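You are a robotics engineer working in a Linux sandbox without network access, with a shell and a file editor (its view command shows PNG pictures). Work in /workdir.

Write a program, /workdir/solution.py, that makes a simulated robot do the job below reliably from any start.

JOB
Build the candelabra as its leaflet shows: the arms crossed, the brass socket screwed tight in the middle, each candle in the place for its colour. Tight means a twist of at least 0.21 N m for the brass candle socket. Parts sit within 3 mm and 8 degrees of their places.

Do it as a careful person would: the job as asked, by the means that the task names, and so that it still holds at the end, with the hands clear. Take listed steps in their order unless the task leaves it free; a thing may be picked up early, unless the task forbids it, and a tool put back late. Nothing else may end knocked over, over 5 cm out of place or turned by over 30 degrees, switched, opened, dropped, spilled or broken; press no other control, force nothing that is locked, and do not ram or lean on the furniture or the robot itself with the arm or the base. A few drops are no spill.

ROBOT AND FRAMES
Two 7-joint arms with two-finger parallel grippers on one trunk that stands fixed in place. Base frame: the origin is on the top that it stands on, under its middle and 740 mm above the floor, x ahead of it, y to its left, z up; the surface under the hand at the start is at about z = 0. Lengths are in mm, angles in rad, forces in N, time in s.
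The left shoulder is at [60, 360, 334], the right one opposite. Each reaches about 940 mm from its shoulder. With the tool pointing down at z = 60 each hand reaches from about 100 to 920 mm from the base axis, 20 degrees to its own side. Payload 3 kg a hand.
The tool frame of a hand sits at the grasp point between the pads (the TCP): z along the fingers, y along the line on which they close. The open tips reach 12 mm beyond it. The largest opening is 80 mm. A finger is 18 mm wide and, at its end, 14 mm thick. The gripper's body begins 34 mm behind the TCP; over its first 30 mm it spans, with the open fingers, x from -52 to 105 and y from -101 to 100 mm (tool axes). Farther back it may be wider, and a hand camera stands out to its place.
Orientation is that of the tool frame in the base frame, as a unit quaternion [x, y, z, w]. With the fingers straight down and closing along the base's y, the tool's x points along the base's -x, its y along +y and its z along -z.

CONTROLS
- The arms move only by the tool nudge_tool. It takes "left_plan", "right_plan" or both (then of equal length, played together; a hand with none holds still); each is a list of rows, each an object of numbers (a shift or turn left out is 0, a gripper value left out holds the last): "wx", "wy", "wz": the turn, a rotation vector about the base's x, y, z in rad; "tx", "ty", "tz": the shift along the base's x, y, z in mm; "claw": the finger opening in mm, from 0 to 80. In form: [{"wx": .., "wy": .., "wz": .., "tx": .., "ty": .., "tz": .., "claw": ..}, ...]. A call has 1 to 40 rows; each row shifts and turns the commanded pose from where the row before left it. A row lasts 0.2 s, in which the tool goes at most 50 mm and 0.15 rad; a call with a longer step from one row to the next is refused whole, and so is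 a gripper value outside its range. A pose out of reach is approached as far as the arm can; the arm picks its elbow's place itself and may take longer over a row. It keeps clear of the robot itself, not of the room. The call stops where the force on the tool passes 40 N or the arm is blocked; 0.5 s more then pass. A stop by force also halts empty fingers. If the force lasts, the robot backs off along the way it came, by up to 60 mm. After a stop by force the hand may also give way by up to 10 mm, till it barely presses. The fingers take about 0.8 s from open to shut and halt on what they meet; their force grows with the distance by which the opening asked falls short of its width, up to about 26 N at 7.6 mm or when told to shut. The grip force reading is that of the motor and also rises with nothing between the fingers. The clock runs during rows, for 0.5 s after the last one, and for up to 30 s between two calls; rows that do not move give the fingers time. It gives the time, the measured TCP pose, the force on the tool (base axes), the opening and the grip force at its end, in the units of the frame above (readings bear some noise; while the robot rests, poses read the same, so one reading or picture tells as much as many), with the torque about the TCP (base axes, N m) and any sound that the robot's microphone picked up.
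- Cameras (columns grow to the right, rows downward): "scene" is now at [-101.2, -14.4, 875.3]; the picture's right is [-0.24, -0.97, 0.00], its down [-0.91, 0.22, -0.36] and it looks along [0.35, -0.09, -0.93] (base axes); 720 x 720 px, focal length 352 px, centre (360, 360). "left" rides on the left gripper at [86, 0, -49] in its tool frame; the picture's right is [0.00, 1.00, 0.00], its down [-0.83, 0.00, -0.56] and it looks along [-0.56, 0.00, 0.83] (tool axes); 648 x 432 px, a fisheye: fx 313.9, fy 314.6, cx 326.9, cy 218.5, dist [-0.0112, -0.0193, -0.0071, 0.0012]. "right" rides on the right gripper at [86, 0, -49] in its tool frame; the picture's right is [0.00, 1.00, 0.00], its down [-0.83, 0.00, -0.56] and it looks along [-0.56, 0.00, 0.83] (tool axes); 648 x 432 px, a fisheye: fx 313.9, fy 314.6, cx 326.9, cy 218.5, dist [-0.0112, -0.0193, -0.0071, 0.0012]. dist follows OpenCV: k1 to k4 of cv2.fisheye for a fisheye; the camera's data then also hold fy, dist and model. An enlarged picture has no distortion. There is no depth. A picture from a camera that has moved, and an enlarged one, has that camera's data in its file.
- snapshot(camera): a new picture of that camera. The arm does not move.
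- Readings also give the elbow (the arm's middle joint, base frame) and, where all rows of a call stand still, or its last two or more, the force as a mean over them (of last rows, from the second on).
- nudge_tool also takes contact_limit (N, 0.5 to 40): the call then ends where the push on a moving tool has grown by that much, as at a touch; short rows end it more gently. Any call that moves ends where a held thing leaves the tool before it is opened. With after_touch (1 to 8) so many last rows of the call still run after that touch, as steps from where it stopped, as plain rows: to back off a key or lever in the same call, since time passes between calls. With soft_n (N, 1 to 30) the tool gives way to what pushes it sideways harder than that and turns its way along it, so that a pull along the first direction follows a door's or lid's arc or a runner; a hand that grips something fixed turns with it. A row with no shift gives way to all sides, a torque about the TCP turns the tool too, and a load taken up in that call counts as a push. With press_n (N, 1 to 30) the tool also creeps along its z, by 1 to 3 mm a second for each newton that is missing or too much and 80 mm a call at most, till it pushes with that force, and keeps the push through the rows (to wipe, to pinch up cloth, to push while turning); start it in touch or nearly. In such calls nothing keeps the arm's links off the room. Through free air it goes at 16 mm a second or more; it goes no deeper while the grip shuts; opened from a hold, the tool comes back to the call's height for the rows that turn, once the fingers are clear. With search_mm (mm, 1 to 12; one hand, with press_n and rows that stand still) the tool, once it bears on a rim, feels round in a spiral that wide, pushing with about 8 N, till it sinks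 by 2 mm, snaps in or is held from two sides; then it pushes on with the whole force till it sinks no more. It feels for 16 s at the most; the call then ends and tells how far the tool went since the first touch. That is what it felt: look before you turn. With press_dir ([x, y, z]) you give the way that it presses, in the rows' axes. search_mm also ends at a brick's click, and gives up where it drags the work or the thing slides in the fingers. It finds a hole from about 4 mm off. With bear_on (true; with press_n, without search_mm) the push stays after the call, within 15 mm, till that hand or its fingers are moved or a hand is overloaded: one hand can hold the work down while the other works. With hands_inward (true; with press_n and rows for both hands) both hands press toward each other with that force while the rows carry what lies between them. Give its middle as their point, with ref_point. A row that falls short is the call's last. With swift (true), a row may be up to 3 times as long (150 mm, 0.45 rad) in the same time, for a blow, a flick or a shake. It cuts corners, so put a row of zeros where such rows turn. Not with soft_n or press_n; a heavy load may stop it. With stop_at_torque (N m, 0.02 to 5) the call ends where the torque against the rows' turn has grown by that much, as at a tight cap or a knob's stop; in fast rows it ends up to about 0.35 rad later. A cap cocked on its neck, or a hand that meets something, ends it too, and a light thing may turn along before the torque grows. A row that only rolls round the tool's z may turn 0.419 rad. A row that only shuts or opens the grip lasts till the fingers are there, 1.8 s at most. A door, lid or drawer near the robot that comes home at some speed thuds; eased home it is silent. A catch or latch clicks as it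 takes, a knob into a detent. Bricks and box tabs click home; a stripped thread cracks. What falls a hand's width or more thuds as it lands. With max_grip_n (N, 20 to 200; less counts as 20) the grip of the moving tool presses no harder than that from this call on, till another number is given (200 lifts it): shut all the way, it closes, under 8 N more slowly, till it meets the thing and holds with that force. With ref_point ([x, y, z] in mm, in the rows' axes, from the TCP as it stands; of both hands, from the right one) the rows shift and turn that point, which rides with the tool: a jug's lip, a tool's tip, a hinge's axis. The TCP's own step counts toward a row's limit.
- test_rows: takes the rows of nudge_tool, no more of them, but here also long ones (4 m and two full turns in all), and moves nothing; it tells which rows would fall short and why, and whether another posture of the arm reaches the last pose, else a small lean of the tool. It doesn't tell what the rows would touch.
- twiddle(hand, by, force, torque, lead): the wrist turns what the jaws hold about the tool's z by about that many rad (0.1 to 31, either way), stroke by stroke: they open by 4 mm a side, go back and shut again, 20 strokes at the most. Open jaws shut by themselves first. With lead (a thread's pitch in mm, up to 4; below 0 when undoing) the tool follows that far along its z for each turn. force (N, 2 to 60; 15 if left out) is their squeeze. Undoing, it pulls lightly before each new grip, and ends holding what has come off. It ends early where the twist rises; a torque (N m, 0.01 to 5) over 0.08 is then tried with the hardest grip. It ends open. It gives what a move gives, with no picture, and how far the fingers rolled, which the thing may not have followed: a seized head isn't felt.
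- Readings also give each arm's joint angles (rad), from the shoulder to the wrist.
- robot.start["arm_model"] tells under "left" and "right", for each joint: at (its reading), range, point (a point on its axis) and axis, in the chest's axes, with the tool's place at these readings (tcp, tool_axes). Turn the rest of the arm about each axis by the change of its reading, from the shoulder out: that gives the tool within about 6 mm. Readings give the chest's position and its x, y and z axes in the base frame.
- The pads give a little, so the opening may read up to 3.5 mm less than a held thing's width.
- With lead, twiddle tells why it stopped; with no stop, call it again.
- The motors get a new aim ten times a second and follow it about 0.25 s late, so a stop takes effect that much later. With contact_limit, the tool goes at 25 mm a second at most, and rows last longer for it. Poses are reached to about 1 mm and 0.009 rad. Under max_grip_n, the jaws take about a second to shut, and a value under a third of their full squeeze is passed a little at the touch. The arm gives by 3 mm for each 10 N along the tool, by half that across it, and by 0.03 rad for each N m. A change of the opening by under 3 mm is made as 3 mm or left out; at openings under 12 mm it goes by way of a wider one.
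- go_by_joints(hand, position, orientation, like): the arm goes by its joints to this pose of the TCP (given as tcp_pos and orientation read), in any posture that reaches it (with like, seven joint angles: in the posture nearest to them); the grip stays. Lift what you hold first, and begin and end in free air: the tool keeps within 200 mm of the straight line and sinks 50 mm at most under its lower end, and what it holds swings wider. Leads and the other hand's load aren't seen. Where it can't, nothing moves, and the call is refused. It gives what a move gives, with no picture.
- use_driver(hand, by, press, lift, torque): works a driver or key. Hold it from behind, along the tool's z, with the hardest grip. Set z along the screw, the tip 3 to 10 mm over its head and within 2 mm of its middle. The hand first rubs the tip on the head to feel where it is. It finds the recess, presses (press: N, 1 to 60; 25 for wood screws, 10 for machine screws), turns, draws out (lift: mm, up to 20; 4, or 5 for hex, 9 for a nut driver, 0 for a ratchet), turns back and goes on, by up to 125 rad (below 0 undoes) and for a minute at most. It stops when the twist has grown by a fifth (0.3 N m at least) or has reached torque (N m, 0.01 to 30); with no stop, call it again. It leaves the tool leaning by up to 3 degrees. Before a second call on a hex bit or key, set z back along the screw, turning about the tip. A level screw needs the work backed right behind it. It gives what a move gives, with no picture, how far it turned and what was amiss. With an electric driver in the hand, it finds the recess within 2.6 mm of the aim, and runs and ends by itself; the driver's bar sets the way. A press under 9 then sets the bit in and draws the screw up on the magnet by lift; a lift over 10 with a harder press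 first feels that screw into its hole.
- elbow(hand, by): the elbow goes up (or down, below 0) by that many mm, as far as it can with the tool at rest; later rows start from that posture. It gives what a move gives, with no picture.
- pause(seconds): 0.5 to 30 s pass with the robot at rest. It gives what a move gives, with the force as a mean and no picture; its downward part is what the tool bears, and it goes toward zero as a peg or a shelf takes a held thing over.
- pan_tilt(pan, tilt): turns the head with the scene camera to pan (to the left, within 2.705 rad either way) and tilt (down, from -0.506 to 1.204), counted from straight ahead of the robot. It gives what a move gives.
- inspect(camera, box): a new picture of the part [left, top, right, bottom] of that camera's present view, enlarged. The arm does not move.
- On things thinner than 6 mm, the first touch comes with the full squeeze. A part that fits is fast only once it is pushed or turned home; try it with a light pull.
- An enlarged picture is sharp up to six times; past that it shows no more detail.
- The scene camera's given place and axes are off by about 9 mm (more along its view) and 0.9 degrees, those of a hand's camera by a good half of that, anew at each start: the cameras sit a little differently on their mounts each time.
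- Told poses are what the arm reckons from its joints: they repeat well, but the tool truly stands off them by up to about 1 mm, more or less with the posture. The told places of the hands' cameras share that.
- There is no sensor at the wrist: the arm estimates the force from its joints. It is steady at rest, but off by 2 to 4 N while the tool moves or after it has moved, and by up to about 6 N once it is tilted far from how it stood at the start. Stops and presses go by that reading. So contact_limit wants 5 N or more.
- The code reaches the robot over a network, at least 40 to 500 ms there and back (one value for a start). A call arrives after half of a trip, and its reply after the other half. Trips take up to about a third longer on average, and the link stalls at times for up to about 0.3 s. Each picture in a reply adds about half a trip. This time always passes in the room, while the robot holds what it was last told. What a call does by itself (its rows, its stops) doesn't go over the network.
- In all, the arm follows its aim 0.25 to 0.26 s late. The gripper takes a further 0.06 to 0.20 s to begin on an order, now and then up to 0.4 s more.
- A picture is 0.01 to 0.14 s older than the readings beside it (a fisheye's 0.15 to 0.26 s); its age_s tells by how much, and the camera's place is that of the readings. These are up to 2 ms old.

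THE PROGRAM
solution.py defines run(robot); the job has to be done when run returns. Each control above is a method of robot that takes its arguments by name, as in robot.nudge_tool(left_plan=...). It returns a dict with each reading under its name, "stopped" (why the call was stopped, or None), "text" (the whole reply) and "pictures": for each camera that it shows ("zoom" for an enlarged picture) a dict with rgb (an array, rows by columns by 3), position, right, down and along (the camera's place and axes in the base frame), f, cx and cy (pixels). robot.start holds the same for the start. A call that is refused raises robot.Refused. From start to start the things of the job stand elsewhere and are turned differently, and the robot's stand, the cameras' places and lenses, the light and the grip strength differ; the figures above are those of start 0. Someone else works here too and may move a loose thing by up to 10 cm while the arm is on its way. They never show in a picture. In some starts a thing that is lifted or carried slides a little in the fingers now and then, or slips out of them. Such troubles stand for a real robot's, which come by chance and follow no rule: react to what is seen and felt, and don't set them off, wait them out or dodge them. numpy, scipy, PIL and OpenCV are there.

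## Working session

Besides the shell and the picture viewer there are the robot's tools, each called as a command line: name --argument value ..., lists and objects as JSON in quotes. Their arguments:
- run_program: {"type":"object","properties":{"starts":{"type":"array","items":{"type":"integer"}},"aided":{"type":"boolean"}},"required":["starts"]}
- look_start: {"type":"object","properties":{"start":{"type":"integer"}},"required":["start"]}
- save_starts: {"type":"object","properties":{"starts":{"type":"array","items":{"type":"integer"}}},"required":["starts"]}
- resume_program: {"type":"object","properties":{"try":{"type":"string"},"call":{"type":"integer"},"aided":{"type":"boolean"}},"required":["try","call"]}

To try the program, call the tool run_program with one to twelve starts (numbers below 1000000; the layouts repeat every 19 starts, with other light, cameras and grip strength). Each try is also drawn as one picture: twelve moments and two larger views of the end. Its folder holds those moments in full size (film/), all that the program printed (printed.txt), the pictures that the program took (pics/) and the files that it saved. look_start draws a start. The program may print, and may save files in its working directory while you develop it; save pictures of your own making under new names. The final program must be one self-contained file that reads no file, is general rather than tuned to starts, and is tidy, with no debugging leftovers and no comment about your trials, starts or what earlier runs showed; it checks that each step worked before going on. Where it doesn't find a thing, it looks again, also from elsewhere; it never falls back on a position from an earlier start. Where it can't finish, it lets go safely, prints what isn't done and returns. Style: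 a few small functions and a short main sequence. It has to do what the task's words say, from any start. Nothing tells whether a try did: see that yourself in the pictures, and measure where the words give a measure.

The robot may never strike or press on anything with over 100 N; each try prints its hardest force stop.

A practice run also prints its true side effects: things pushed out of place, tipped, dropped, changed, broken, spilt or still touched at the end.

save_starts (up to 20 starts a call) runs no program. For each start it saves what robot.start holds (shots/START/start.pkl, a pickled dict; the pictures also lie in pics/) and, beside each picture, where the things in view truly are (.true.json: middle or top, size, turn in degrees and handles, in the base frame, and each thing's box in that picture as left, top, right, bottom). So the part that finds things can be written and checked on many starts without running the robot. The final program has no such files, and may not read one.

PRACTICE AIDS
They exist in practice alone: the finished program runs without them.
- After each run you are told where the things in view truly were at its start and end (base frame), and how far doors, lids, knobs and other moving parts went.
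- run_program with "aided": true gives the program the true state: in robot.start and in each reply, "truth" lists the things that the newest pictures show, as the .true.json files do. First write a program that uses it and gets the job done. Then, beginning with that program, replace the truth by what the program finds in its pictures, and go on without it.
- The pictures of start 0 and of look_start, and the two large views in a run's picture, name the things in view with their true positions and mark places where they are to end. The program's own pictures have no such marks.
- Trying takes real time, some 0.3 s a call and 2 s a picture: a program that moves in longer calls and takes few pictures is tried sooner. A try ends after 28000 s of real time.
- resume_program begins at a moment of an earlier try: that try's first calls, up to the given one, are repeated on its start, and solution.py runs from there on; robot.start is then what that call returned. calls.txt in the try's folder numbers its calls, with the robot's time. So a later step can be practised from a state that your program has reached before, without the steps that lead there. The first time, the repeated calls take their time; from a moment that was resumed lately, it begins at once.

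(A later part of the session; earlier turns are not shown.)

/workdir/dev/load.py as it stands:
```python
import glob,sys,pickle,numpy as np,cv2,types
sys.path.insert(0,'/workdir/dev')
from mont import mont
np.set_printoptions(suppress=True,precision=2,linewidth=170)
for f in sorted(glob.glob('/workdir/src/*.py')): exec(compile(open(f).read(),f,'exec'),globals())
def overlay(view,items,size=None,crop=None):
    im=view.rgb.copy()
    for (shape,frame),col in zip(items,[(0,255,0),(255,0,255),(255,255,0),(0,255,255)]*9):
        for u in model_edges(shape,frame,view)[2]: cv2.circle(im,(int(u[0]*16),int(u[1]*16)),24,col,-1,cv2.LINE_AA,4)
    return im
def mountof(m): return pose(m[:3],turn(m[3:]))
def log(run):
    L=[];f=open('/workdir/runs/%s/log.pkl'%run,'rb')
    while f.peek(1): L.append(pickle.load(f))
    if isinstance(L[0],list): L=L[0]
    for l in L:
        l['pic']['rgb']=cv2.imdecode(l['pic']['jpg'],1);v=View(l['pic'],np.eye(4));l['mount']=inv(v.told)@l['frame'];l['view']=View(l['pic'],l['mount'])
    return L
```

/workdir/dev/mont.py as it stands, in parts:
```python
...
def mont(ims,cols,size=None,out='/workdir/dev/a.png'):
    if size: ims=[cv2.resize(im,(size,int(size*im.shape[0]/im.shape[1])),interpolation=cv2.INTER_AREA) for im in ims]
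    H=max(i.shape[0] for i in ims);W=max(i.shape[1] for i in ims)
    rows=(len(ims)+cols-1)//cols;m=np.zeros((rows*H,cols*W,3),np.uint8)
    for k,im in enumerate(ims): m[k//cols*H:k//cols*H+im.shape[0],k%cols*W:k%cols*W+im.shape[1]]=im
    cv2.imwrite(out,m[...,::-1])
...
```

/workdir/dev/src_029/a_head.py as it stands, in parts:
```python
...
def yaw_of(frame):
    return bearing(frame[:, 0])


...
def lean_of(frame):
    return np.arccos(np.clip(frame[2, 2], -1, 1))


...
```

run_program --starts '[200,201,202,203,204,205,206,207,208,209,210,211]'

```text
start 200: the program ran to its end; ended at 1465 s after 925 calls; force stops 0; side effects: none; picture: runs/029_start200/film.png
truly, at the start (base frame, mm): candelabra foot middle [196.0, -193.0, 67.0], turned 143.0 degrees; long wooden bead middle [232.0, -58.0, 17.0], turned -106.0 degrees; long candle arm middle [255.0, 130.0, 13.0], turned -90.0 degrees; round wooden bead middle [481.0, -185.0, 13.0], turned -56.0 degrees; short candle arm middle [333.0, 88.0, 13.0], turned -63.0 degrees; brass collar middle [356.0, 287.0, 6.0], turned -176.0 degrees; drip pan middle [147.0, -40.0, 5.0], turned 32.0 degrees; drip pan middle [385.0, -580.0, 5.0], turned -179.0 degrees; silver candle socket middle [453.0, -85.0, 20.0], turned -113.0 degrees; silver candle socket middle [321.0, -212.0, 20.0], turned -158.0 degrees; drip pan middle [391.0, -280.0, 5.0], turned -90.0 degrees; silver candle socket middle [266.0, -413.0, 20.0], turned -157.0 degrees; drip pan middle [408.0, -175.0, 5.0], turned 170.0 degrees; silver candle socket middle [441.0, -491.0, 20.0], turned 79.0 degrees; red dinner candle middle [450.0, 114.0, 50.0], turned -85.0 degrees; cream dinner candle middle [443.0, 206.0, 50.0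], turned -85.0 degrees
truly, at the end (base frame, mm): candelabra foot middle [270.0, -140.0, 67.0], turned 164.0 degrees; long wooden bead middle [270.0, -141.0, 47.0], turned -104.0 degrees; long candle arm middle [270.0, -140.0, 76.0], turned 165.0 degrees; round wooden bead middle [270.0, -140.0, 86.0], turned -27.0 degrees; short candle arm middle [270.0, -140.0, 111.0], turned -105.0 degrees; brass collar middle [270.0, -141.0, 114.0], turned 168.0 degrees; drip pan middle [367.0, -165.0, 77.0], turned -12.0 degrees; drip pan middle [174.0, -114.0, 77.0], turned -134.0 degrees; silver candle socket middle [367.0, -165.0, 96.0], turned -143.0 degrees; drip pan middle [252.0, -206.0, 112.0], turned 125.0 degrees; silver candle socket middle [173.0, -114.0, 96.0], turned -6.0 degrees; drip pan middle [270.0, -141.0, 124.0], turned -122.0 degrees; silver candle socket middle [252.0, -205.0, 131.0], turned 4.0 degrees; drip pan middle [289.0, -75.0, 112.0], turned -160.0 degrees; silver candle socket middle [288.0, -75.0, 131.0], turned 139.0 degrees; red dinner candle middle [270.0, -140.0, 186.0], turned 178.0 degrees
sim 1464 setbacks 0

start 201: the program ran to its end; ended at 1136 s after 899 calls; force stops 0; side effects: none; picture: runs/029_start201/film.png
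truly, at the start (base frame, mm): candelabra foot middle [273.0, -45.0, 67.0], turned -3.0 degrees; long wooden bead middle [448.0, 0.0, 17.0], turned 0.0 degrees; long candle arm middle [219.0, 331.0, 13.0], turned -55.0 degrees; round wooden bead middle [555.0, 372.0, 13.0], turned -116.0 degrees; short candle arm middle [140.0, 27.0, 13.0], turned 82.0 degrees; brass collar middle [522.0, 254.0, 6.0], turned -144.0 degrees; drip pan middle [151.0, -164.0, 5.0], turned -72.0 degrees; drip pan middle [251.0, -494.0, 5.0], turned -53.0 degrees; silver candle socket middle [538.0, -62.0, 20.0], turned 92.0 degrees; drip pan middle [190.0, -246.0, 5.0], turned -86.0 degrees; silver candle socket middle [364.0, -290.0, 20.0], turned 55.0 degrees; drip pan middle [421.0, -146.0, 5.0], turned -75.0 degrees; silver candle socket middle [425.0, -363.0, 20.0], turned 126.0 degrees; drip pan middle [339.0, -212.0, 5.0], turned -139.0 degrees; silver candle socket middle [376.0, -433.0, 20.0], turned -83.0 degrees; red dinner candle middle [421.0, 244.0, 50.0], turned -103.0 degrees
truly, at the end (base frame, mm): candelabra foot middle [273.0, -45.0, 67.0], turned -2.0 degrees; long wooden bead middle [273.0, -45.0, 47.0], turned -61.0 degrees; long candle arm middle [273.0, -45.0, 76.0], turned 86.0 degrees; round wooden bead middle [273.0, -45.0, 86.0], turned -178.0 degrees; short candle arm middle [273.0, -45.0, 111.0], turned 179.0 degrees; brass collar middle [272.0, -45.0, 114.0], turned -131.0 degrees; drip pan middle [267.0, -146.0, 77.0], turned -29.0 degrees; drip pan middle [204.0, -44.0, 112.0], turned -99.0 degrees; silver candle socket middle [279.0, 55.0, 96.0], turned 89.0 degrees; drip pan middle [341.0, -47.0, 112.0], turned 107.0 degrees; silver candle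 socket middle [266.0, -146.0, 96.0], turned 66.0 degrees; drip pan middle [273.0, -46.0, 124.0], turned -137.0 degrees; silver candle socket middle [205.0, -44.0, 131.0], turned 171.0 degrees; drip pan middle [279.0, 54.0, 77.0], turned -142.0 degrees; silver candle socket middle [341.0, -47.0, 131.0], turned 50.0 degrees; red dinner candle middle [273.0, -46.0, 186.0], turned -151.0 degrees
sim 1135 setbacks 2

start 202: the program ran to its end; ended at 1143 s after 899 calls; force stops 0; side effects: none; picture: runs/029_start202/film.png
truly, at the start (base frame, mm): candelabra foot middle [230.0, -44.0, 67.0], turned 144.0 degrees; long wooden bead middle [299.0, -254.0, 17.0], turned 110.0 degrees; long candle arm middle [331.0, 222.0, 13.0], turned -87.0 degrees; round wooden bead middle [606.0, -9.0, 13.0], turned -85.0 degrees; short candle arm middle [151.0, 165.0, 13.0], turned -46.0 degrees; brass collar middle [423.0, -8.0, 6.0], turned 18.0 degrees; drip pan middle [283.0, -324.0, 5.0], turned -112.0 degrees; drip pan middle [274.0, -492.0, 5.0], turned 34.0 degrees; silver candle socket middle [425.0, -104.0, 20.0], turned -168.0 degrees; silver candle socket middle [204.0, -319.0, 20.0], turned 160.0 degrees; drip pan middle [371.0, -491.0, 5.0], turned 23.0 degrees; silver candle socket middle [378.0, -385.0, 20.0], turned 93.0 degrees; drip pan middle [387.0, -190.0, 5.0], turned 59.0 degrees; silver candle socket middle [426.0, -404.0, 20.0], turned -154.0 degrees; red dinner candle middle [407.0, 162.0, 50.0], turned -87.0 degrees; cream dinner candle middle [402.0, 254.0, 50.0], turned -87.0 degrees
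truly, at the end (base frame, mm): candelabra foot middle [231.0, -43.0, 67.0], turned 143.0 degrees; long wooden bead middle [231.0, -44.0, 47.0], turned 103.0 degrees; long candle arm middle [230.0, -43.0, 76.0], turned -36.0 degrees; round wooden bead middle [231.0, -44.0, 86.0], turned -123.0 degrees; short candle arm middle [230.0, -44.0, 111.0], turned -126.0 degrees; brass collar middle [231.0, -43.0, 114.0], turned -59.0 degrees; drip pan middle [312.0, -103.0, 77.0], turned -133.0 degrees; drip pan middle [270.0, 12.0, 112.0], turned -78.0 degrees; silver candle socket middle [311.0, -102.0, 96.0], turned 156.0 degrees; drip pan middle [190.0, -98.0, 112.0], turned -76.0 degrees; silver candle socket middle [149.0, 15.0, 96.0], turned -101.0 degrees; drip pan middle [150.0, 15.0, 77.0], turned -73.0 degrees; silver candle socket middle [190.0, -98.0, 131.0], turned 178.0 degrees; drip pan middle [230.0, -44.0, 124.0], turned 52.0 degrees; silver candle socket middle [271.0, 11.0, 131.0], turned -70.0 degrees; red dinner candle middle [230.0, -44.0, 186.0], turned -142.0 degrees
sim 1143 setbacks 0

start 203: the program ran to its end; ended at 1283 s after 968 calls; force stops 0; side effects: none; picture: runs/029_start203/film.png
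truly, at the start (base frame, mm): candelabra foot middle [145.0, -104.0, 67.0], turned -73.0 degrees; long wooden bead middle [490.0, -91.0, 17.0], turned -73.0 degrees; long candle arm middle [270.0, 120.0, 13.0], turned -90.0 degrees; round wooden bead middle [289.0, -61.0, 13.0], turned -107.0 degrees; short candle arm middle [315.0, 130.0, 13.0], turned -90.0 degrees; brass collar middle [403.0, 49.0, 6.0], turned -131.0 degrees; drip pan middle [413.0, -162.0, 5.0], turned -165.0 degrees; drip pan middle [252.0, -394.0, 5.0], turned 49.0 degrees; silver candle socket middle [350.0, -304.0, 20.0], turned 91.0 degrees; drip pan middle [215.0, -578.0, 5.0], turned -5.0 degrees; silver candle socket middle [386.0, -229.0, 20.0], turned 152.0 degrees; drip pan middle [199.0, -484.0, 5.0], turned 43.0 degrees; silver candle socket middle [368.0, -436.0, 20.0], turned 178.0 degrees; drip pan middle [333.0, -155.0, 5.0], turned 47.0 degrees; silver candle socket middle [297.0, -631.0, 20.0], turned -136.0 degrees; red dinner candle middle [506.0, 140.0, 50.0], turned -71.0 degrees
truly, at the end (base frame, mm): candelabra foot middle [390.0, -61.0, 67.0], turned -60.0 degrees; long wooden bead middle [390.0, -61.0, 47.0], turned -57.0 degrees; long candle arm middle [391.0, -61.0, 76.0], turned 28.0 degrees; round wooden bead middle [391.0, -60.0, 86.0], turned -47.0 degrees; short candle arm middle [390.0, -60.0, 111.0], turned -59.0 degrees; brass collar middle [390.0, -61.0, 114.0], turned -103.0 degrees; drip pan middle [479.0, -13.0, 77.0], turned 13.0 degrees; drip pan middle [355.0, -2.0, 112.0], turned -72.0 degrees; silver candle socket middle [479.0, -13.0, 96.0], turned 73.0 degrees; drip pan middle [303.0, -108.0, 77.0], turned -68.0 degrees; silver candle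 socket middle [302.0, -108.0, 96.0], turned -136.0 degrees; drip pan middle [426.0, -119.0, 112.0], turned -164.0 degrees; silver candle socket middle [425.0, -118.0, 131.0], turned -62.0 degrees; drip pan middle [390.0, -60.0, 124.0], turned 29.0 degrees; silver candle socket middle [355.0, -3.0, 131.0], turned 0.0 degrees; red dinner candle middle [390.0, -61.0, 186.0], turned -31.0 degrees
sim 1282 setbacks 2

start 204: the program ran to its end; ended at 1270 s after 977 calls; force stops 0; side effects: none; picture: runs/029_start204/film.png
truly, at the start (base frame, mm): candelabra foot middle [373.0, -104.0, 67.0], turned 169.0 degrees; long wooden bead middle [347.0, 195.0, 17.0], turned -85.0 degrees; long candle arm middle [293.0, 181.0, 13.0], turned -85.0 degrees; round wooden bead middle [113.0, -178.0, 13.0], turned 16.0 degrees; short candle arm middle [37.0, 143.0, 13.0], turned 30.0 degrees; brass collar middle [237.0, 91.0, 6.0], turned -13.0 degrees; drip pan middle [257.0, -87.0, 5.0], turned -178.0 degrees; drip pan middle [291.0, -296.0, 5.0], turned 123.0 degrees; silver candle socket middle [362.0, -298.0, 20.0], turned -126.0 degrees; drip pan middle [286.0, -599.0, 5.0], turned 31.0 degrees; silver candle socket middle [355.0, -208.0, 20.0], turned 142.0 degrees; drip pan middle [430.0, -608.0, 5.0], turned 129.0 degrees; silver candle socket middle [454.0, -326.0, 20.0], turned 29.0 degrees; drip pan middle [249.0, -200.0, 5.0], turned -68.0 degrees; silver candle socket middle [397.0, -444.0, 20.0], turned 177.0 degrees; red dinner candle middle [436.0, 149.0, 50.0], turned -73.0 degrees
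truly, at the end (base frame, mm): candelabra foot middle [462.0, -131.0, 67.0], turned 165.0 degrees; long wooden bead middle [462.0, -130.0, 47.0], turned -72.0 degrees; long candle arm middle [462.0, -131.0, 76.0], turned -106.0 degrees; round wooden bead middle [462.0, -131.0, 86.0], turned 70.0 degrees; short candle arm middle [462.0, -131.0, 111.0], turned 164.0 degrees; brass collar middle [461.0, -131.0, 114.0], turned -87.0 degrees; drip pan middle [490.0, -35.0, 77.0], turned 149.0 degrees; drip pan middle [397.0, -113.0, 112.0], turned 122.0 degrees; silver candle socket middle [489.0, -35.0, 96.0], turned -126.0 degrees; drip pan middle [527.0, -150.0, 112.0], turned 149.0 degrees; silver candle socket middle [527.0, -150.0, 131.0], turned 125.0 degrees; drip pan middle [462.0, -131.0, 124.0], turned 171.0 degrees; silver candle socket middle [434.0, -228.0, 96.0], turned 103.0 degrees; drip pan middle [434.0, -227.0, 77.0], turned 20.0 degrees; silver candle socket middle [397.0, -113.0, 131.0], turned -80.0 degrees; red dinner candle middle [461.0, -131.0, 186.0], turned -35.0 degrees
sim 1270 setbacks 6

start 205: the program ran to its end; ended at 1289 s after 997 calls; force stops 0; side effects: none; picture: runs/029_start205/film.png
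truly, at the start (base frame, mm): candelabra foot middle [298.0, 47.0, 67.0], turned -84.0 degrees; long wooden bead middle [525.0, 247.0, 17.0], turned -120.0 degrees; long candle arm middle [264.0, 249.0, 13.0], turned -91.0 degrees; round wooden bead middle [185.0, 417.0, 13.0], turned -91.0 degrees; short candle arm middle [312.0, 310.0, 13.0], turned -90.0 degrees; brass collar middle [520.0, 382.0, 6.0], turned -56.0 degrees; drip pan middle [416.0, -84.0, 5.0], turned 146.0 degrees; drip pan middle [440.0, 40.0, 5.0], turned -147.0 degrees; silver candle socket middle [186.0, 62.0, 20.0], turned -151.0 degrees; drip pan middle [165.0, -36.0, 5.0], turned -20.0 degrees; silver candle socket middle [377.0, -187.0, 20.0], turned 161.0 degrees; drip pan middle [420.0, -426.0, 5.0], turned 113.0 degrees; silver candle socket middle [283.0, -229.0, 20.0], turned -25.0 degrees; drip pan middle [141.0, -253.0, 5.0], turned -103.0 degrees; silver candle socket middle [206.0, -297.0, 20.0], turned -22.0 degrees; red dinner candle middle [425.0, 287.0, 50.0], turned -80.0 degrees
truly, at the end (base frame, mm): candelabra foot middle [297.0, 46.0, 67.0], turned -83.0 degrees; long wooden bead middle [297.0, 46.0, 47.0], turned -112.0 degrees; long candle arm middle [297.0, 46.0, 76.0], turned -171.0 degrees; round wooden bead middle [298.0, 46.0, 86.0], turned 66.0 degrees; short candle arm middle [297.0, 46.0, 111.0], turned -81.0 degrees; brass collar middle [298.0, 46.0, 114.0], turned -105.0 degrees; drip pan middle [396.0, 61.0, 77.0], turned 124.0 degrees; drip pan middle [297.0, 46.0, 124.0], turned -156.0 degrees; silver candle socket middle [198.0, 31.0, 96.0], turned 96.0 degrees; drip pan middle [308.0, -21.0, 112.0], turned 124.0 degrees; silver candle socket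 middle [287.0, 113.0, 131.0], turned -159.0 degrees; drip pan middle [287.0, 113.0, 112.0], turned -163.0 degrees; silver candle socket middle [308.0, -21.0, 131.0], turned -1.0 degrees; drip pan middle [199.0, 31.0, 77.0], turned -4.0 degrees; silver candle socket middle [396.0, 62.0, 96.0], turned 32.0 degrees; red dinner candle middle [297.0, 46.0, 186.0], turned -97.0 degrees
sim 1288 setbacks 1

start 206: the program ran to its end; ended at 1070 s after 806 calls; force stops 0; side effects: none; picture: runs/029_start206/film.png
truly, at the start (base frame, mm): candelabra foot middle [231.0, 9.0, 67.0], turned 124.0 degrees; long wooden bead middle [285.0, 154.0, 17.0], turned -66.0 degrees; long candle arm middle [485.0, 61.0, 13.0], turned -158.0 degrees; round wooden bead middle [233.0, 153.0, 13.0], turned -8.0 degrees; short candle arm middle [358.0, 308.0, 13.0], turned -92.0 degrees; brass collar middle [210.0, 305.0, 6.0], turned -156.0 degrees; drip pan middle [308.0, -167.0, 5.0], turned -35.0 degrees; drip pan middle [168.0, -206.0, 5.0], turned -52.0 degrees; silver candle socket middle [542.0, -48.0, 20.0], turned 89.0 degrees; drip pan middle [335.0, -503.0, 5.0], turned -37.0 degrees; silver candle socket middle [396.0, -254.0, 20.0], turned 41.0 degrees; drip pan middle [409.0, -67.0, 5.0], turned -19.0 degrees; silver candle socket middle [413.0, -317.0, 20.0], turned -122.0 degrees; drip pan middle [224.0, -409.0, 5.0], turned 51.0 degrees; silver candle socket middle [464.0, -409.0, 20.0], turned 6.0 degrees; red dinner candle middle [450.0, 250.0, 50.0], turned -90.0 degrees
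truly, at the end (base frame, mm): candelabra foot middle [231.0, 10.0, 67.0], turned 124.0 degrees; long wooden bead middle [231.0, 10.0, 47.0], turned -34.0 degrees; long candle arm middle [231.0, 10.0, 76.0], turned -56.0 degrees; round wooden bead middle [231.0, 10.0, 86.0], turned -65.0 degrees; short candle arm middle [231.0, 10.0, 111.0], turned -146.0 degrees; brass collar middle [231.0, 10.0, 114.0], turned 130.0 degrees; drip pan middle [287.0, -73.0, 77.0], turned -47.0 degrees; drip pan middle [175.0, -30.0, 112.0], turned -77.0 degrees; silver candle socket middle [175.0, 93.0, 96.0], turned -55.0 degrees; drip pan middle [176.0, 92.0, 77.0], turned -152.0 degrees; silver candle socket middle [287.0, -74.0, 96.0], turned -62.0 degrees; drip pan middle [232.0, 10.0, 124.0], turned -16.0 degrees; silver candle socket middle [287.0, 48.0, 131.0], turned -71.0 degrees; drip pan middle [288.0, 48.0, 112.0], turned -19.0 degrees; silver candle socket middle [175.0, -29.0, 131.0], turned 69.0 degrees; red dinner candle middle [231.0, 9.0, 186.0], turned -72.0 degrees
sim 1069 setbacks 0

start 207: the program ran to its end; ended at 1513 s after 948 calls; force stops 0; side effects: none; picture: runs/029_start207/film.png
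truly, at the start (base frame, mm): candelabra foot middle [155.0, -66.0, 67.0], turned -87.0 degrees; long wooden bead middle [167.0, 247.0, 17.0], turned 114.0 degrees; long candle arm middle [66.0, 122.0, 13.0], turned -180.0 degrees; round wooden bead middle [187.0, 184.0, 13.0], turned -28.0 degrees; short candle arm middle [401.0, 417.0, 13.0], turned 158.0 degrees; brass collar middle [353.0, 19.0, 6.0], turned 89.0 degrees; drip pan middle [251.0, -374.0, 5.0], turned 27.0 degrees; drip pan middle [255.0, -456.0, 5.0], turned -87.0 degrees; silver candle socket middle [232.0, -163.0, 20.0], turned -117.0 degrees; drip pan middle [197.0, -291.0, 5.0], turned 146.0 degrees; silver candle socket middle [346.0, -265.0, 20.0], turned -62.0 degrees; drip pan middle [173.0, -207.0, 5.0], turned 177.0 degrees; silver candle socket middle [286.0, -218.0, 20.0], turned -162.0 degrees; drip pan middle [349.0, -129.0, 5.0], turned 66.0 degrees; silver candle socket middle [346.0, -375.0, 20.0], turned -115.0 degrees; red dinner candle middle [394.0, 226.0, 50.0], turned -54.0 degrees
truly, at the end (base frame, mm): candelabra foot middle [250.0, 98.0, 67.0], turned -61.0 degrees; long wooden bead middle [249.0, 98.0, 47.0], turned -172.0 degrees; long candle arm middle [249.0, 98.0, 76.0], turned -60.0 degrees; round wooden bead middle [250.0, 98.0, 86.0], turned -15.0 degrees; short candle arm middle [249.0, 98.0, 111.0], turned -150.0 degrees; brass collar middle [249.0, 98.0, 114.0], turned 96.0 degrees; drip pan middle [308.0, 132.0, 112.0], turned -108.0 degrees; drip pan middle [191.0, 64.0, 112.0], turned -117.0 degrees; silver candle socket middle [200.0, 185.0, 96.0], turned 47.0 degrees; drip pan middle [200.0, 185.0, 77.0], turned -109.0 degrees; silver candle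 socket middle [190.0, 64.0, 131.0], turned -153.0 degrees; drip pan middle [299.0, 11.0, 77.0], turned 118.0 degrees; silver candle socket middle [299.0, 11.0, 96.0], turned 168.0 degrees; drip pan middle [250.0, 98.0, 124.0], turned 79.0 degrees; silver candle socket middle [308.0, 131.0, 131.0], turned -26.0 degrees; red dinner candle middle [249.0, 98.0, 186.0], turned -92.0 degrees
sim 1513 setbacks 1

start 208: the program ran to its end; ended at 1268 s after 956 calls; force stops 0; side effects: none; picture: runs/029_start208/film.png
truly, at the start (base frame, mm): candelabra foot middle [437.0, -110.0, 67.0], turned 91.0 degrees; long wooden bead middle [511.0, 78.0, 17.0], turned -72.0 degrees; long candle arm middle [113.0, -46.0, 13.0], turned -100.0 degrees; round wooden bead middle [589.0, -124.0, 13.0], turned -105.0 degrees; short candle arm middle [170.0, 216.0, 13.0], turned 1.0 degrees; brass collar middle [533.0, 318.0, 6.0], turned 124.0 degrees; drip pan middle [245.0, -183.0, 5.0], turned -76.0 degrees; silver candle socket middle [337.0, -122.0, 20.0], turned 132.0 degrees; drip pan middle [269.0, -489.0, 5.0], turned -32.0 degrees; silver candle socket middle [413.0, -415.0, 20.0], turned 13.0 degrees; drip pan middle [370.0, -557.0, 5.0], turned -138.0 degrees; silver candle socket middle [461.0, -457.0, 20.0], turned 178.0 degrees; drip pan middle [412.0, -255.0, 5.0], turned -157.0 degrees; red dinner candle middle [388.0, 144.0, 50.0], turned -98.0 degrees; cream dinner candle middle [401.0, 235.0, 50.0], turned -98.0 degrees; cream dinner candle middle [381.0, 98.0, 50.0], turned -98.0 degrees
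truly, at the end (base frame, mm): candelabra foot middle [432.0, -106.0, 67.0], turned 86.0 degrees; long wooden bead middle [432.0, -107.0, 47.0], turned -123.0 degrees; long candle arm middle [432.0, -106.0, 76.0], turned -95.0 degrees; round wooden bead middle [432.0, -106.0, 86.0], turned 23.0 degrees; short candle arm middle [432.0, -106.0, 111.0], turned 175.0 degrees; brass collar middle [432.0, -106.0, 114.0], turned 54.0 degrees; drip pan middle [499.0, -112.0, 112.0], turned 161.0 degrees; drip pan middle [441.0, -7.0, 77.0], turned -96.0 degrees; silver candle socket middle [441.0, -6.0, 96.0], turned 161.0 degrees; drip pan middle [364.0, -100.0, 112.0], turned 8.0 degrees; silver candle socket middle [365.0, -99.0, 131.0], turned -92.0 degrees; drip pan middle [423.0, -206.0, 77.0], turned -38.0 degrees; silver candle socket middle [423.0, -206.0, 96.0], turned -109.0 degrees; drip pan middle [432.0, -106.0, 124.0], turned -134.0 degrees; silver candle socket middle [500.0, -112.0, 131.0], turned 52.0 degrees; red dinner candle middle [432.0, -106.0, 186.0], turned -132.0 degrees
sim 1267 setbacks 2

start 209: the program ran to its end; ended at 1264 s after 963 calls; force stops 0; side effects: none; picture: runs/029_start209/film.png
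truly, at the start (base frame, mm): candelabra foot middle [365.0, -228.0, 67.0], turned -72.0 degrees; long wooden bead middle [294.0, 277.0, 17.0], turned -40.0 degrees; long candle arm middle [254.0, 0.0, 13.0], turned -6.0 degrees; round wooden bead middle [251.0, -154.0, 13.0], turned 72.0 degrees; short candle arm middle [567.0, 180.0, 13.0], turned -128.0 degrees; brass collar middle [514.0, -45.0, 6.0], turned -167.0 degrees; drip pan middle [179.0, -148.0, 5.0], turned 23.0 degrees; drip pan middle [204.0, -335.0, 5.0], turned 81.0 degrees; silver candle socket middle [576.0, -143.0, 20.0], turned 11.0 degrees; drip pan middle [285.0, -600.0, 5.0], turned 72.0 degrees; silver candle socket middle [429.0, -392.0, 20.0], turned -42.0 degrees; silver candle socket middle [331.0, -403.0, 20.0], turned 121.0 degrees; drip pan middle [177.0, -228.0, 5.0], turned -89.0 degrees; red dinner candle middle [452.0, 149.0, 50.0], turned -97.0 degrees; cream dinner candle middle [464.0, 240.0, 50.0], turned -97.0 degrees; cream dinner candle middle [446.0, 104.0, 50.0], turned -97.0 degrees
truly, at the end (base frame, mm): candelabra foot middle [366.0, -229.0, 67.0], turned -71.0 degrees; long wooden bead middle [366.0, -229.0, 47.0], turned 174.0 degrees; long candle arm middle [366.0, -229.0, 76.0], turned -72.0 degrees; round wooden bead middle [366.0, -229.0, 86.0], turned 47.0 degrees; short candle arm middle [365.0, -229.0, 111.0], turned -162.0 degrees; brass collar middle [366.0, -229.0, 114.0], turned 150.0 degrees; drip pan middle [366.0, -229.0, 124.0], turned 10.0 degrees; drip pan middle [397.0, -324.0, 77.0], turned 39.0 degrees; silver candle socket middle [397.0, -324.0, 96.0], turned 28.0 degrees; drip pan middle [300.0, -250.0, 112.0], turned 63.0 degrees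; silver candle socket middle [430.0, -208.0, 131.0], turned -23.0 degrees; drip pan middle [334.0, -134.0, 77.0], turned 82.0 degrees; silver candle socket middle [301.0, -250.0, 131.0], turned 47.0 degrees; drip pan middle [430.0, -208.0, 112.0], turned 108.0 degrees; silver candle socket middle [335.0, -134.0, 96.0], turned 76.0 degrees; red dinner candle middle [366.0, -229.0, 186.0], turned -87.0 degrees
sim 1264 setbacks 0

start 210: the program ran to its end; ended at 1682 s after 1069 calls; force stops 0; side effects: none; picture: runs/029_start210/film.png
truly, at the start (base frame, mm): candelabra foot middle [407.0, 101.0, 67.0], turned 93.0 degrees; long wooden bead middle [133.0, 183.0, 17.0], turned -16.0 degrees; long candle arm middle [179.0, 511.0, 13.0], turned 127.0 degrees; round wooden bead middle [354.0, 332.0, 13.0], turned -71.0 degrees; short candle arm middle [302.0, 474.0, 13.0], turned 95.0 degrees; brass collar middle [278.0, 296.0, 6.0], turned -131.0 degrees; drip pan middle [278.0, 65.0, 5.0], turned -89.0 degrees; drip pan middle [385.0, -33.0, 5.0], turned -79.0 degrees; silver candle socket middle [245.0, 241.0, 20.0], turned -89.0 degrees; drip pan middle [77.0, 74.0, 5.0], turned -98.0 degrees; silver candle socket middle [340.0, -98.0, 20.0], turned 57.0 degrees; drip pan middle [171.0, 60.0, 5.0], turned 158.0 degrees; silver candle socket middle [145.0, -118.0, 20.0], turned -47.0 degrees; drip pan middle [285.0, -172.0, 5.0], turned -156.0 degrees; silver candle socket middle [267.0, -255.0, 20.0], turned -140.0 degrees; red dinner candle middle [420.0, 511.0, 50.0], turned -93.0 degrees
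truly, at the end (base frame, mm): candelabra foot middle [462.0, 165.0, 67.0], turned 90.0 degrees; long wooden bead middle [462.0, 165.0, 47.0], turned -30.0 degrees; long candle arm middle [241.0, 568.0, 18.0], turned 125.0 degrees; round wooden bead middle [354.0, 332.0, 13.0], turned -71.0 degrees; short candle arm middle [302.0, 474.0, 13.0], turned 95.0 degrees; brass collar middle [278.0, 296.0, 6.0], turned -131.0 degrees; drip pan middle [278.0, 65.0, 5.0], turned -89.0 degrees; drip pan middle [385.0, -33.0, 5.0], turned -79.0 degrees; silver candle socket middle [245.0, 241.0, 20.0], turned -89.0 degrees; drip pan middle [210.0, -40.0, 5.0], turned -72.0 degrees; silver candle socket middle [340.0, -98.0, 20.0], turned 57.0 degrees; drip pan middle [171.0, 60.0, 5.0], turned 158.0 degrees; silver candle socket middle [145.0, -118.0, 20.0], turned -47.0 degrees; drip pan middle [285.0, -172.0, 5.0], turned -156.0 degrees; silver candle socket middle [267.0, -255.0, 20.0], turned -140.0 degrees; red dinner candle middle [420.0, 511.0, 50.0], turned -93.0 degrees
Not done (gave up after twelve tries): long arm, round bead, short arm, brass collar, drip pan, brass socket, 
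sim 1681 setbacks 13

start 211: the program ran to its end; ended at 1130 s after 893 calls; force stops 0; side effects: none; picture: runs/029_start211/film.png
truly, at the start (base frame, mm): candelabra foot middle [361.0, 15.0, 67.0], turned -72.0 degrees; long wooden bead middle [320.0, 259.0, 17.0], turned 73.0 degrees; long candle arm middle [220.0, 166.0, 13.0], turned -70.0 degrees; round wooden bead middle [471.0, 466.0, 13.0], turned 156.0 degrees; short candle arm middle [574.0, 236.0, 13.0], turned -101.0 degrees; brass collar middle [178.0, 452.0, 6.0], turned 11.0 degrees; drip pan middle [337.0, 183.0, 5.0], turned 59.0 degrees; drip pan middle [372.0, -367.0, 5.0], turned 177.0 degrees; silver candle socket middle [544.0, 60.0, 20.0], turned -82.0 degrees; drip pan middle [76.0, -180.0, 5.0], turned 46.0 degrees; silver candle socket middle [297.0, -170.0, 20.0], turned -38.0 degrees; drip pan middle [160.0, 1.0, 5.0], turned -96.0 degrees; silver candle socket middle [279.0, -250.0, 20.0], turned 140.0 degrees; drip pan middle [155.0, -91.0, 5.0], turned -85.0 degrees; silver candle socket middle [291.0, -304.0, 20.0], turned 171.0 degrees; red dinner candle middle [440.0, 250.0, 50.0], turned -83.0 degrees
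truly, at the end (base frame, mm): candelabra foot middle [362.0, 15.0, 67.0], turned -73.0 degrees; long wooden bead middle [362.0, 16.0, 47.0], turned 109.0 degrees; long candle arm middle [362.0, 15.0, 76.0], turned -73.0 degrees; round wooden bead middle [362.0, 15.0, 86.0], turned 76.0 degrees; short candle arm middle [362.0, 15.0, 111.0], turned -164.0 degrees; brass collar middle [361.0, 15.0, 114.0], turned 111.0 degrees; drip pan middle [363.0, 15.0, 124.0], turned 59.0 degrees; drip pan middle [296.0, -3.0, 112.0], turned -47.0 degrees; silver candle socket middle [427.0, 34.0, 131.0], turned -127.0 degrees; drip pan middle [428.0, 34.0, 112.0], turned -149.0 degrees; silver candle socket middle [332.0, 111.0, 96.0], turned -51.0 degrees; drip pan middle [391.0, -80.0, 77.0], turned -139.0 degrees; silver candle socket middle [391.0, -81.0, 96.0], turned 173.0 degrees; drip pan middle [332.0, 111.0, 77.0], turned 7.0 degrees; silver candle socket middle [297.0, -3.0, 131.0], turned 172.0 degrees; red dinner candle middle [362.0, 15.0, 186.0], turned -104.0 degrees
sim 1129 setbacks 0
```

```bash
cd /workdir/dev; ./ev 029 210 204 201 203 205 207 208; cat ../runs/029_start210/printed.txt | head -30
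```

```text
== 210
65 ! the foot is not where it was
166 aside drip pan [76 75 0 ]
185 aside brass socket [533 469 15 ] lean 1.571
204 aside brass socket [549 360 15 ] lean 1.571
270 ! the long arm slipped out of the fingers
330 ! the long arm is not where it was
389 ! the long arm is not where it was
413 ! the long arm is not where it was
509 LUMP [(686, 289, 486, 14)]
509 ! could not find: long arm, short arm
589 LUMP [(482, 299, 474, 14), (20, 248, 563, 15)]
589 ! could not find: long arm, short arm
667 LUMP [(903, 287, 489, 16)]
667 ! could not find: long arm, short arm
743 LUMP [(512, 299, 471, 14), (47, -37, 136, 66)]
743 ! could not find: long arm, short arm
834 LUMP [(675, 295, 474, 15), (55, -36, -139, 69)]
834 ! could not find: long arm, short arm
909 LUMP [(447, 298, 475, 13)]
909 ! could not find: long arm, short arm
988 LUMP [(500, 299, 469, 14), (63, 236, 574, 14)]
988 ! could not find: long arm, short arm
1068 LUMP [(430, 299, 471, 13)]
1068 ! could not find: long arm, short arm
1068 PRINT Not done (gave up after twelve tries): long arm, round bead
== 204
32 ! the foot is not where it was
132 aside short arm [36 142 -0 ]
143 ! the left arm did not get through
157 aside short arm [35 142 0 ]
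189 aside drip pan [285 -583 23 ] lean 1.571
189 TOPPLE drip pan
194 SLIDE right drip pan at [285 -583] -> [287 -541 23 ]
198 ! the drip pan is not where it was
216 aside brass socket [384 334 15 ] lean 1.571
705 ! the red candle slipped out of the fingers
774 ! the red candle slipped out of the fingers
790 aside red candle [193 14 10 ] lean 1.571
823 ! the red candle slipped out of the fingers
== 201
480 ! the drip pan is not where it was
509 aside drip pan [241 -164 0 ]
527 ! no way out with the drip pan
552 aside drip pan [240 -164 0 ]
== 203
214 ! the drip pan slipped out of the fingers
227 aside drip pan [412 -161 0 ]
245 aside drip pan [331 -154 0 ]
264 aside brass socket [173 73 15 ] lean 1.571
281 aside brass socket [189 -78 15 ] lean 1.571
309 aside silver socket [367 -435 0 ]
474 ! the drip pan slipped out of the fingers
487 aside drip pan [347 53 0 ]
== 205
899 ! the orange candle slipped out of the fingers
913 aside orange candle [234 283 10 ] lean 1.571
940 aside orange candle [346 304 10 ] lean 1.571
== 207
680 ! the right arm did not get through
== 208
192 ! the brass socket is not where it was
204 aside brass socket [527 383 15 ] lean 1.571
226 aside silver socket [336 -122 0 ]
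723 ! the silver socket slipped out of the fingers
738 aside silver socket [465 -436 13] lean 1.571
755 aside silver socket [387 -380 13] lean 1.571
Not done (gave up after twelve tries): long arm, round bead, short arm, brass collar, drip pan, brass socket, 
sim 1681 setbacks 13
```

View /workdir/runs/029_start210/film.png

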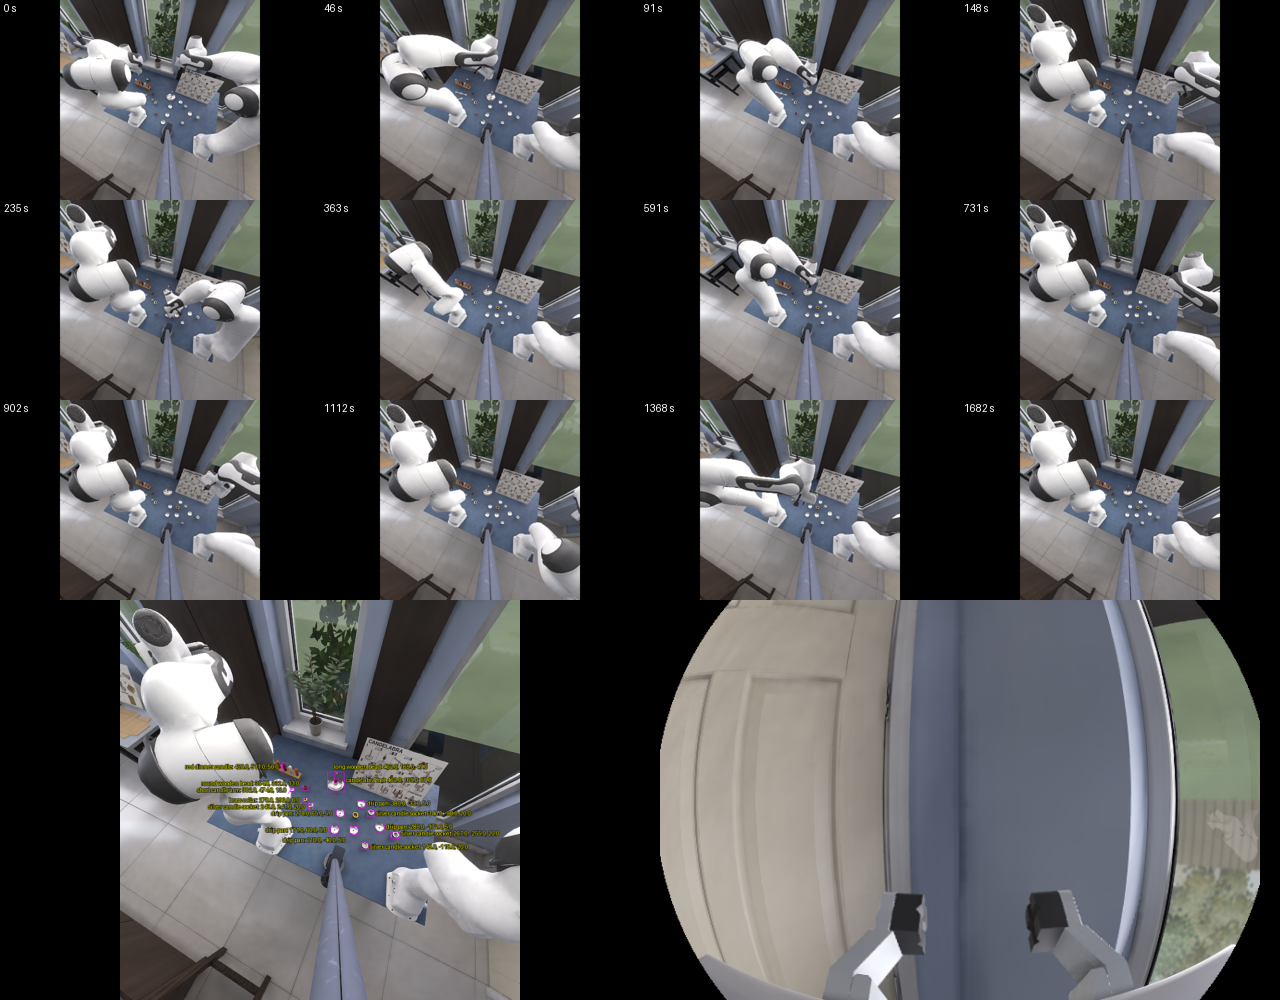

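```bash
cd /workdir/dev; ./w 029_start210 258 512 170 | grep -v "go_by\|measure_hold" | head -120; ls ../runs/029_start210/pics | grep png | sed -n 60,140p | tr '\n' ' '
```

```text
259 TAKE left long arm cost 3.4 at [178.4 511.53] -> [462.12 166.81 90.]
262 fit locate LONG_ARM [178.14 511.07 0.23] yaw 2.219 moved [-0.26 -0.47 0.23] seen 0.58
263 l by=[-0.26 -0.47 -27.77] -> [178.2 510.9 35.9] F [-0.4 0.9 -0.5] gap 42.5 0.1 
264 l cl=10 by=[0. 0. -22.] -> [178.6 510.7 14.1] F [-0.5 2.0 0.6] gap 42.5 0.0 
265 l claw=0.0 -> [178.5 510.6 14.2] F [-0.9 2.4 0.7] gap 27.0 33.3 
266 l by=[0. 0. 45.] -> [178.9 510.5 59.4] F [-1.3 2.7 -3.1] gap 27.0 32.7 
267 go left {'position': [322.45 510.29 167.17]} REFUSED it found no way there; nothing moved
268 go left {'position': [311.35 616.96 159.95]} REFUSED it found no way there; nothing moved
270 l claw=40.0 -> [249.8 575.8 91.8] F [-0.3 -0.2 -1.4] gap 40.0 0.0 
270 PRINT Setback: the long arm slipped out of the fingers
270 RECOVER 
270 CHECKPOINT 270 recover
275 fit fit_foot peg [461. 165.26 -0.64] yaw 1.586 lean 0.008 moved [-1.12 -1.55 -0.64] seen 0.62
279 fit orient_stem peg [461.3 165.36 0.02] yaw 1.643 moved [0.3 0.11 0.02] seen 0.73
279 FILL 1 long arm
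291 fit fit_foot peg [-13.79 -20.9 -2.59] lean 0.008 moved [-19.56 -33. -2.59] seen 0.16
325 TAKE left long arm cost 2.7 at [240.83 568.74] -> [461.3 165.36 90.]
326 l claw=44.0 -> [290.5 528.2 369.4] F [1.8 0.7 0.4] gap 44.0 0.0 
330 fit locate LONG_ARM [237.89 569.52 0.36] yaw 2.175 moved [-2.94 0.78 0.36] seen 0.27
330 PRINT Setback: the long arm is not where it was
330 RECOVER 
330 CHECKPOINT 330 recover
336 fit fit_foot peg [461.6 165.03 0.09] yaw 1.564 lean 0.014 moved [0.3 -0.34 0.09] seen 0.64
340 fit orient_stem peg [461.72 165.53 -0.01] yaw 1.635 moved [0.12 0.5 -0.01] seen 0.75
340 FILL 1 long arm
385 TAKE left long arm cost 2.8 at [241.02 569.66] -> [461.72 165.53 90.]
389 fit locate LONG_ARM [243.39 562.79 0.05] yaw 2.191 moved [2.36 -6.87 0.05] seen 0.17
389 PRINT Setback: the long arm is not where it was
389 RECOVER 
389 CHECKPOINT 389 recover
394 fit fit_foot peg [461.19 165.65 0.2] yaw 1.565 lean 0.008 moved [-0.53 0.12 0.2] seen 0.67
398 fit orient_stem peg [461.16 165.46 -0.08] yaw 1.635 moved [-0.03 -0.19 -0.08] seen 0.75
398 FILL 1 long arm
409 TAKE left long arm cost 4.0 at [241.13 569.08] -> [461.16 165.46 90.]
413 fit locate LONG_ARM [242.9 566.09 0.08] yaw 2.178 moved [1.78 -2.99 0.08] seen 0.20
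413 PRINT Setback: the long arm is not where it was
413 RECOVER 
413 CHECKPOINT 413 recover
418 fit fit_foot peg [461.11 165.66 -0.09] yaw 1.565 lean 0.003 moved [-0.05 0.2 -0.09] seen 0.61
422 fit orient_stem peg [461.58 165.48 -0.12] yaw 1.636 moved [0.47 -0.18 -0.12] seen 0.78
422 FILL 1 long arm
429 fit fit_foot peg [459.36 545.48 -82.74] yaw 0.001 lean 0.082 moved [37.76 50.11 -82.74] seen 0.27
440 fit fit_foot peg [241.58 574.7 -39.27] lean 0.007 moved [-30.09 41.11 -39.27] seen 0.20
445 fit fit_foot peg [-14.01 -21.49 -2.82] lean 0.007 moved [-21.04 -33.3 -2.82] seen 0.15
472 fit fit_foot peg [240.83 569.04 -41.54] lean 0.004 moved [-4.29 38.29 -41.54] seen 0.22
509 LUMP [(686 289 486 14)]
509 CHECKPOINT 509 lump
509 PRINT Setback: could not find: long arm short arm
509 RECOVER 
509 CHECKPOINT 509 recover
1034_zoom.png 1040_left.png 1044_left.png 1047_left.png 1048_zoom.png 1049_zoom.png 104_zoom.png 1050_zoom.png 1055_right.png 1059_zoom.png 1063_zoom.png 1066_right.png 1069_right.png 1070_zoom.png 1071_zoom.png 1074_right.png 1080_left.png 1083_left.png 1086_left.png 1087_zoom.png 1088_zoom.png 1095_right.png 1098_right.png 109_zoom.png 1101_right.png 1102_zoom.png 1103_zoom.png 1109_left.png 1112_left.png 1113_zoom.png 1116_left.png 1117_zoom.png 1118_zoom.png 1124_right.png 1127_right.png 1130_right.png 1131_zoom.png 1136_left.png 120_zoom.png 125_zoom.png 129_zoom.png 134_zoom.png 138_zoom.png 143_zoom.png 146_right.png 151_zoom.png 155_right.png 156_zoom.png 157_zoom.png 158_zoom.png 159_zoom.png 160_zoom.png 161_zoom.png 163_zoom.png 166_right.png 170_right.png 171_zoom.png 172_zoom.png 179_left.png 180_zoom.png 181_zoom.png 182_zoom.png 184_zoom.png 185_zoom.png 186_zoom.png 187_zoom.png 188_zoom.png 193_left.png 194_zoom.png 195_zoom.png 206_zoom.png 228_zoom.png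 249_zoom.png 274_zoom.png 282_zoom.png 284_zoom.png 285_zoom.png 291_zoom.png 301_zoom.png 315_zoom.png 319_zoom.png 
```

```bash
cd /workdir/dev; cat > t87.py <<'E'
from load import *
L=log('029_start210')
idx=[i for i,l in enumerate(L) if l['name'] in('LONG_ARM','SHORT_ARM')]
for i in idx: l=L[i];print(i,l['tag'],l['name'],l['T'][:3,3],round(yaw_of(l['T']),2),round(lean_of(l['T']),2),round(l['seen'],2),l['pic'].get('n',''))
E
python t87.py | head -70; ls ../runs/029_start210/pics | grep png | sort -n | awk -F_ '$1>330 && $1<720' | tr '\n' ' '; cat mont.py
```

```text
34 locate LONG_ARM [178.14 511.07   0.23] 2.22 0.0 0.58 262
38 locate LONG_ARM [237.89 569.52   0.36] 2.18 0.0 0.27 330
41 locate LONG_ARM [243.39 562.79   0.05] 2.19 0.0 0.17 389
44 locate LONG_ARM [242.9  566.09   0.08] 2.18 0.0 0.2 413
331_left.png 332_zoom.png 333_zoom.png 340_right.png 343_right.png 344_zoom.png 347_right.png 348_zoom.png 349_zoom.png 356_left.png 357_zoom.png 358_zoom.png 362_left.png 363_zoom.png 364_zoom.png 374_zoom.png 380_zoom.png 384_zoom.png 388_left.png 393_left.png 397_left.png 398_zoom.png 399_zoom.png 400_zoom.png 406_right.png 411_right.png 415_right.png 421_left.png 422_zoom.png 426_left.png 427_zoom.png 428_zoom.png 436_zoom.png 441_zoom.png 445_zoom.png 449_left.png 452_left.png 453_zoom.png 461_zoom.png 466_zoom.png 471_zoom.png 474_left.png 475_zoom.png 476_zoom.png 477_zoom.png 478_zoom.png 479_zoom.png 480_zoom.png 481_zoom.png 482_zoom.png 483_zoom.png 484_zoom.png 485_zoom.png 488_left.png 489_zoom.png 490_zoom.png 493_left.png 494_zoom.png 495_zoom.png 502_right.png 503_zoom.png 504_zoom.png 505_zoom.png 508_right.png 511_right.png 512_zoom.png 513_zoom.png 519_left.png 522_left.png 523_zoom.png 527_left.png 534_right.png 538_right.png 543_right.png 549_left.png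 552_left.png 555_left.png 556_zoom.png 561_right.png 566_zoom.png 570_zoom.png 573_right.png 576_right.png 579_right.png 585_left.png 589_left.png 592_left.png 593_zoom.png 594_zoom.png 600_right.png 603_right.png 604_zoom.png 607_right.png 608_zoom.png 609_zoom.png 616_left.png 619_left.png 620_zoom.png 623_left.png 624_zoom.png 625_zoom.png 631_right.png 634_right.png 637_right.png 638_zoom.png 639_zoom.png 645_left.png 649_zoom.png 653_zoom.png 656_left.png 659_left.png 660_zoom.png 663_left.png 670_right.png 673_right.png 676_right.png 677_zoom.png 683_left.png 686_left.png 689_left.png 690_zoom.png 691_zoom.png 696_right.png 700_right.png 701_zoom.png 704_right.png 710_left.png 713_left.png 714_zoom.png 717_left.png 718_zoom.png 719_zoom.png import sys,pickle,cv2,numpy as np
def mont(ims,cols,size=None,out='/workdir/dev/a.png'):
    if size: ims=[cv2.resize(im,(size,int(size*im.shape[0]/im.shape[1])),interpolation=cv2.INTER_AREA) for im in ims]
    H=max(i.shape[0] for i in ims);W=max(i.shape[1] for i in ims)
    rows=(len(ims)+cols-1)//cols;m=np.zeros((rows*H,cols*W,3),np.uint8)
    for k,im in enumerate(ims): m[k//cols*H:k//cols*H+im.shape[0],k%cols*W:k%cols*W+im.shape[1]]=im
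    cv2.imwrite(out,m[...,::-1])
if __name__=='__main__':
    L=pickle.load(open(sys.argv[1]+'/log.pkl','rb'))
    mont([l['pic']['rgb'] for l in L if l['tag'] in sys.argv[4:]],int(sys.argv[2]),int(sys.argv[3]))
```

```bash
cd /workdir/dev; python - <<'E'
from mont import *
P='/workdir/runs/029_start210/pics/'
ims=[cv2.imread(P+n+'.png')[...,::-1] for n in('362_left','363_zoom','364_zoom','374_zoom','436_zoom','461_zoom','493_left','494_zoom','495_zoom','522_left','523_zoom','552_left')]
mont(ims,3,520)
E
```

```text
(no output)
```

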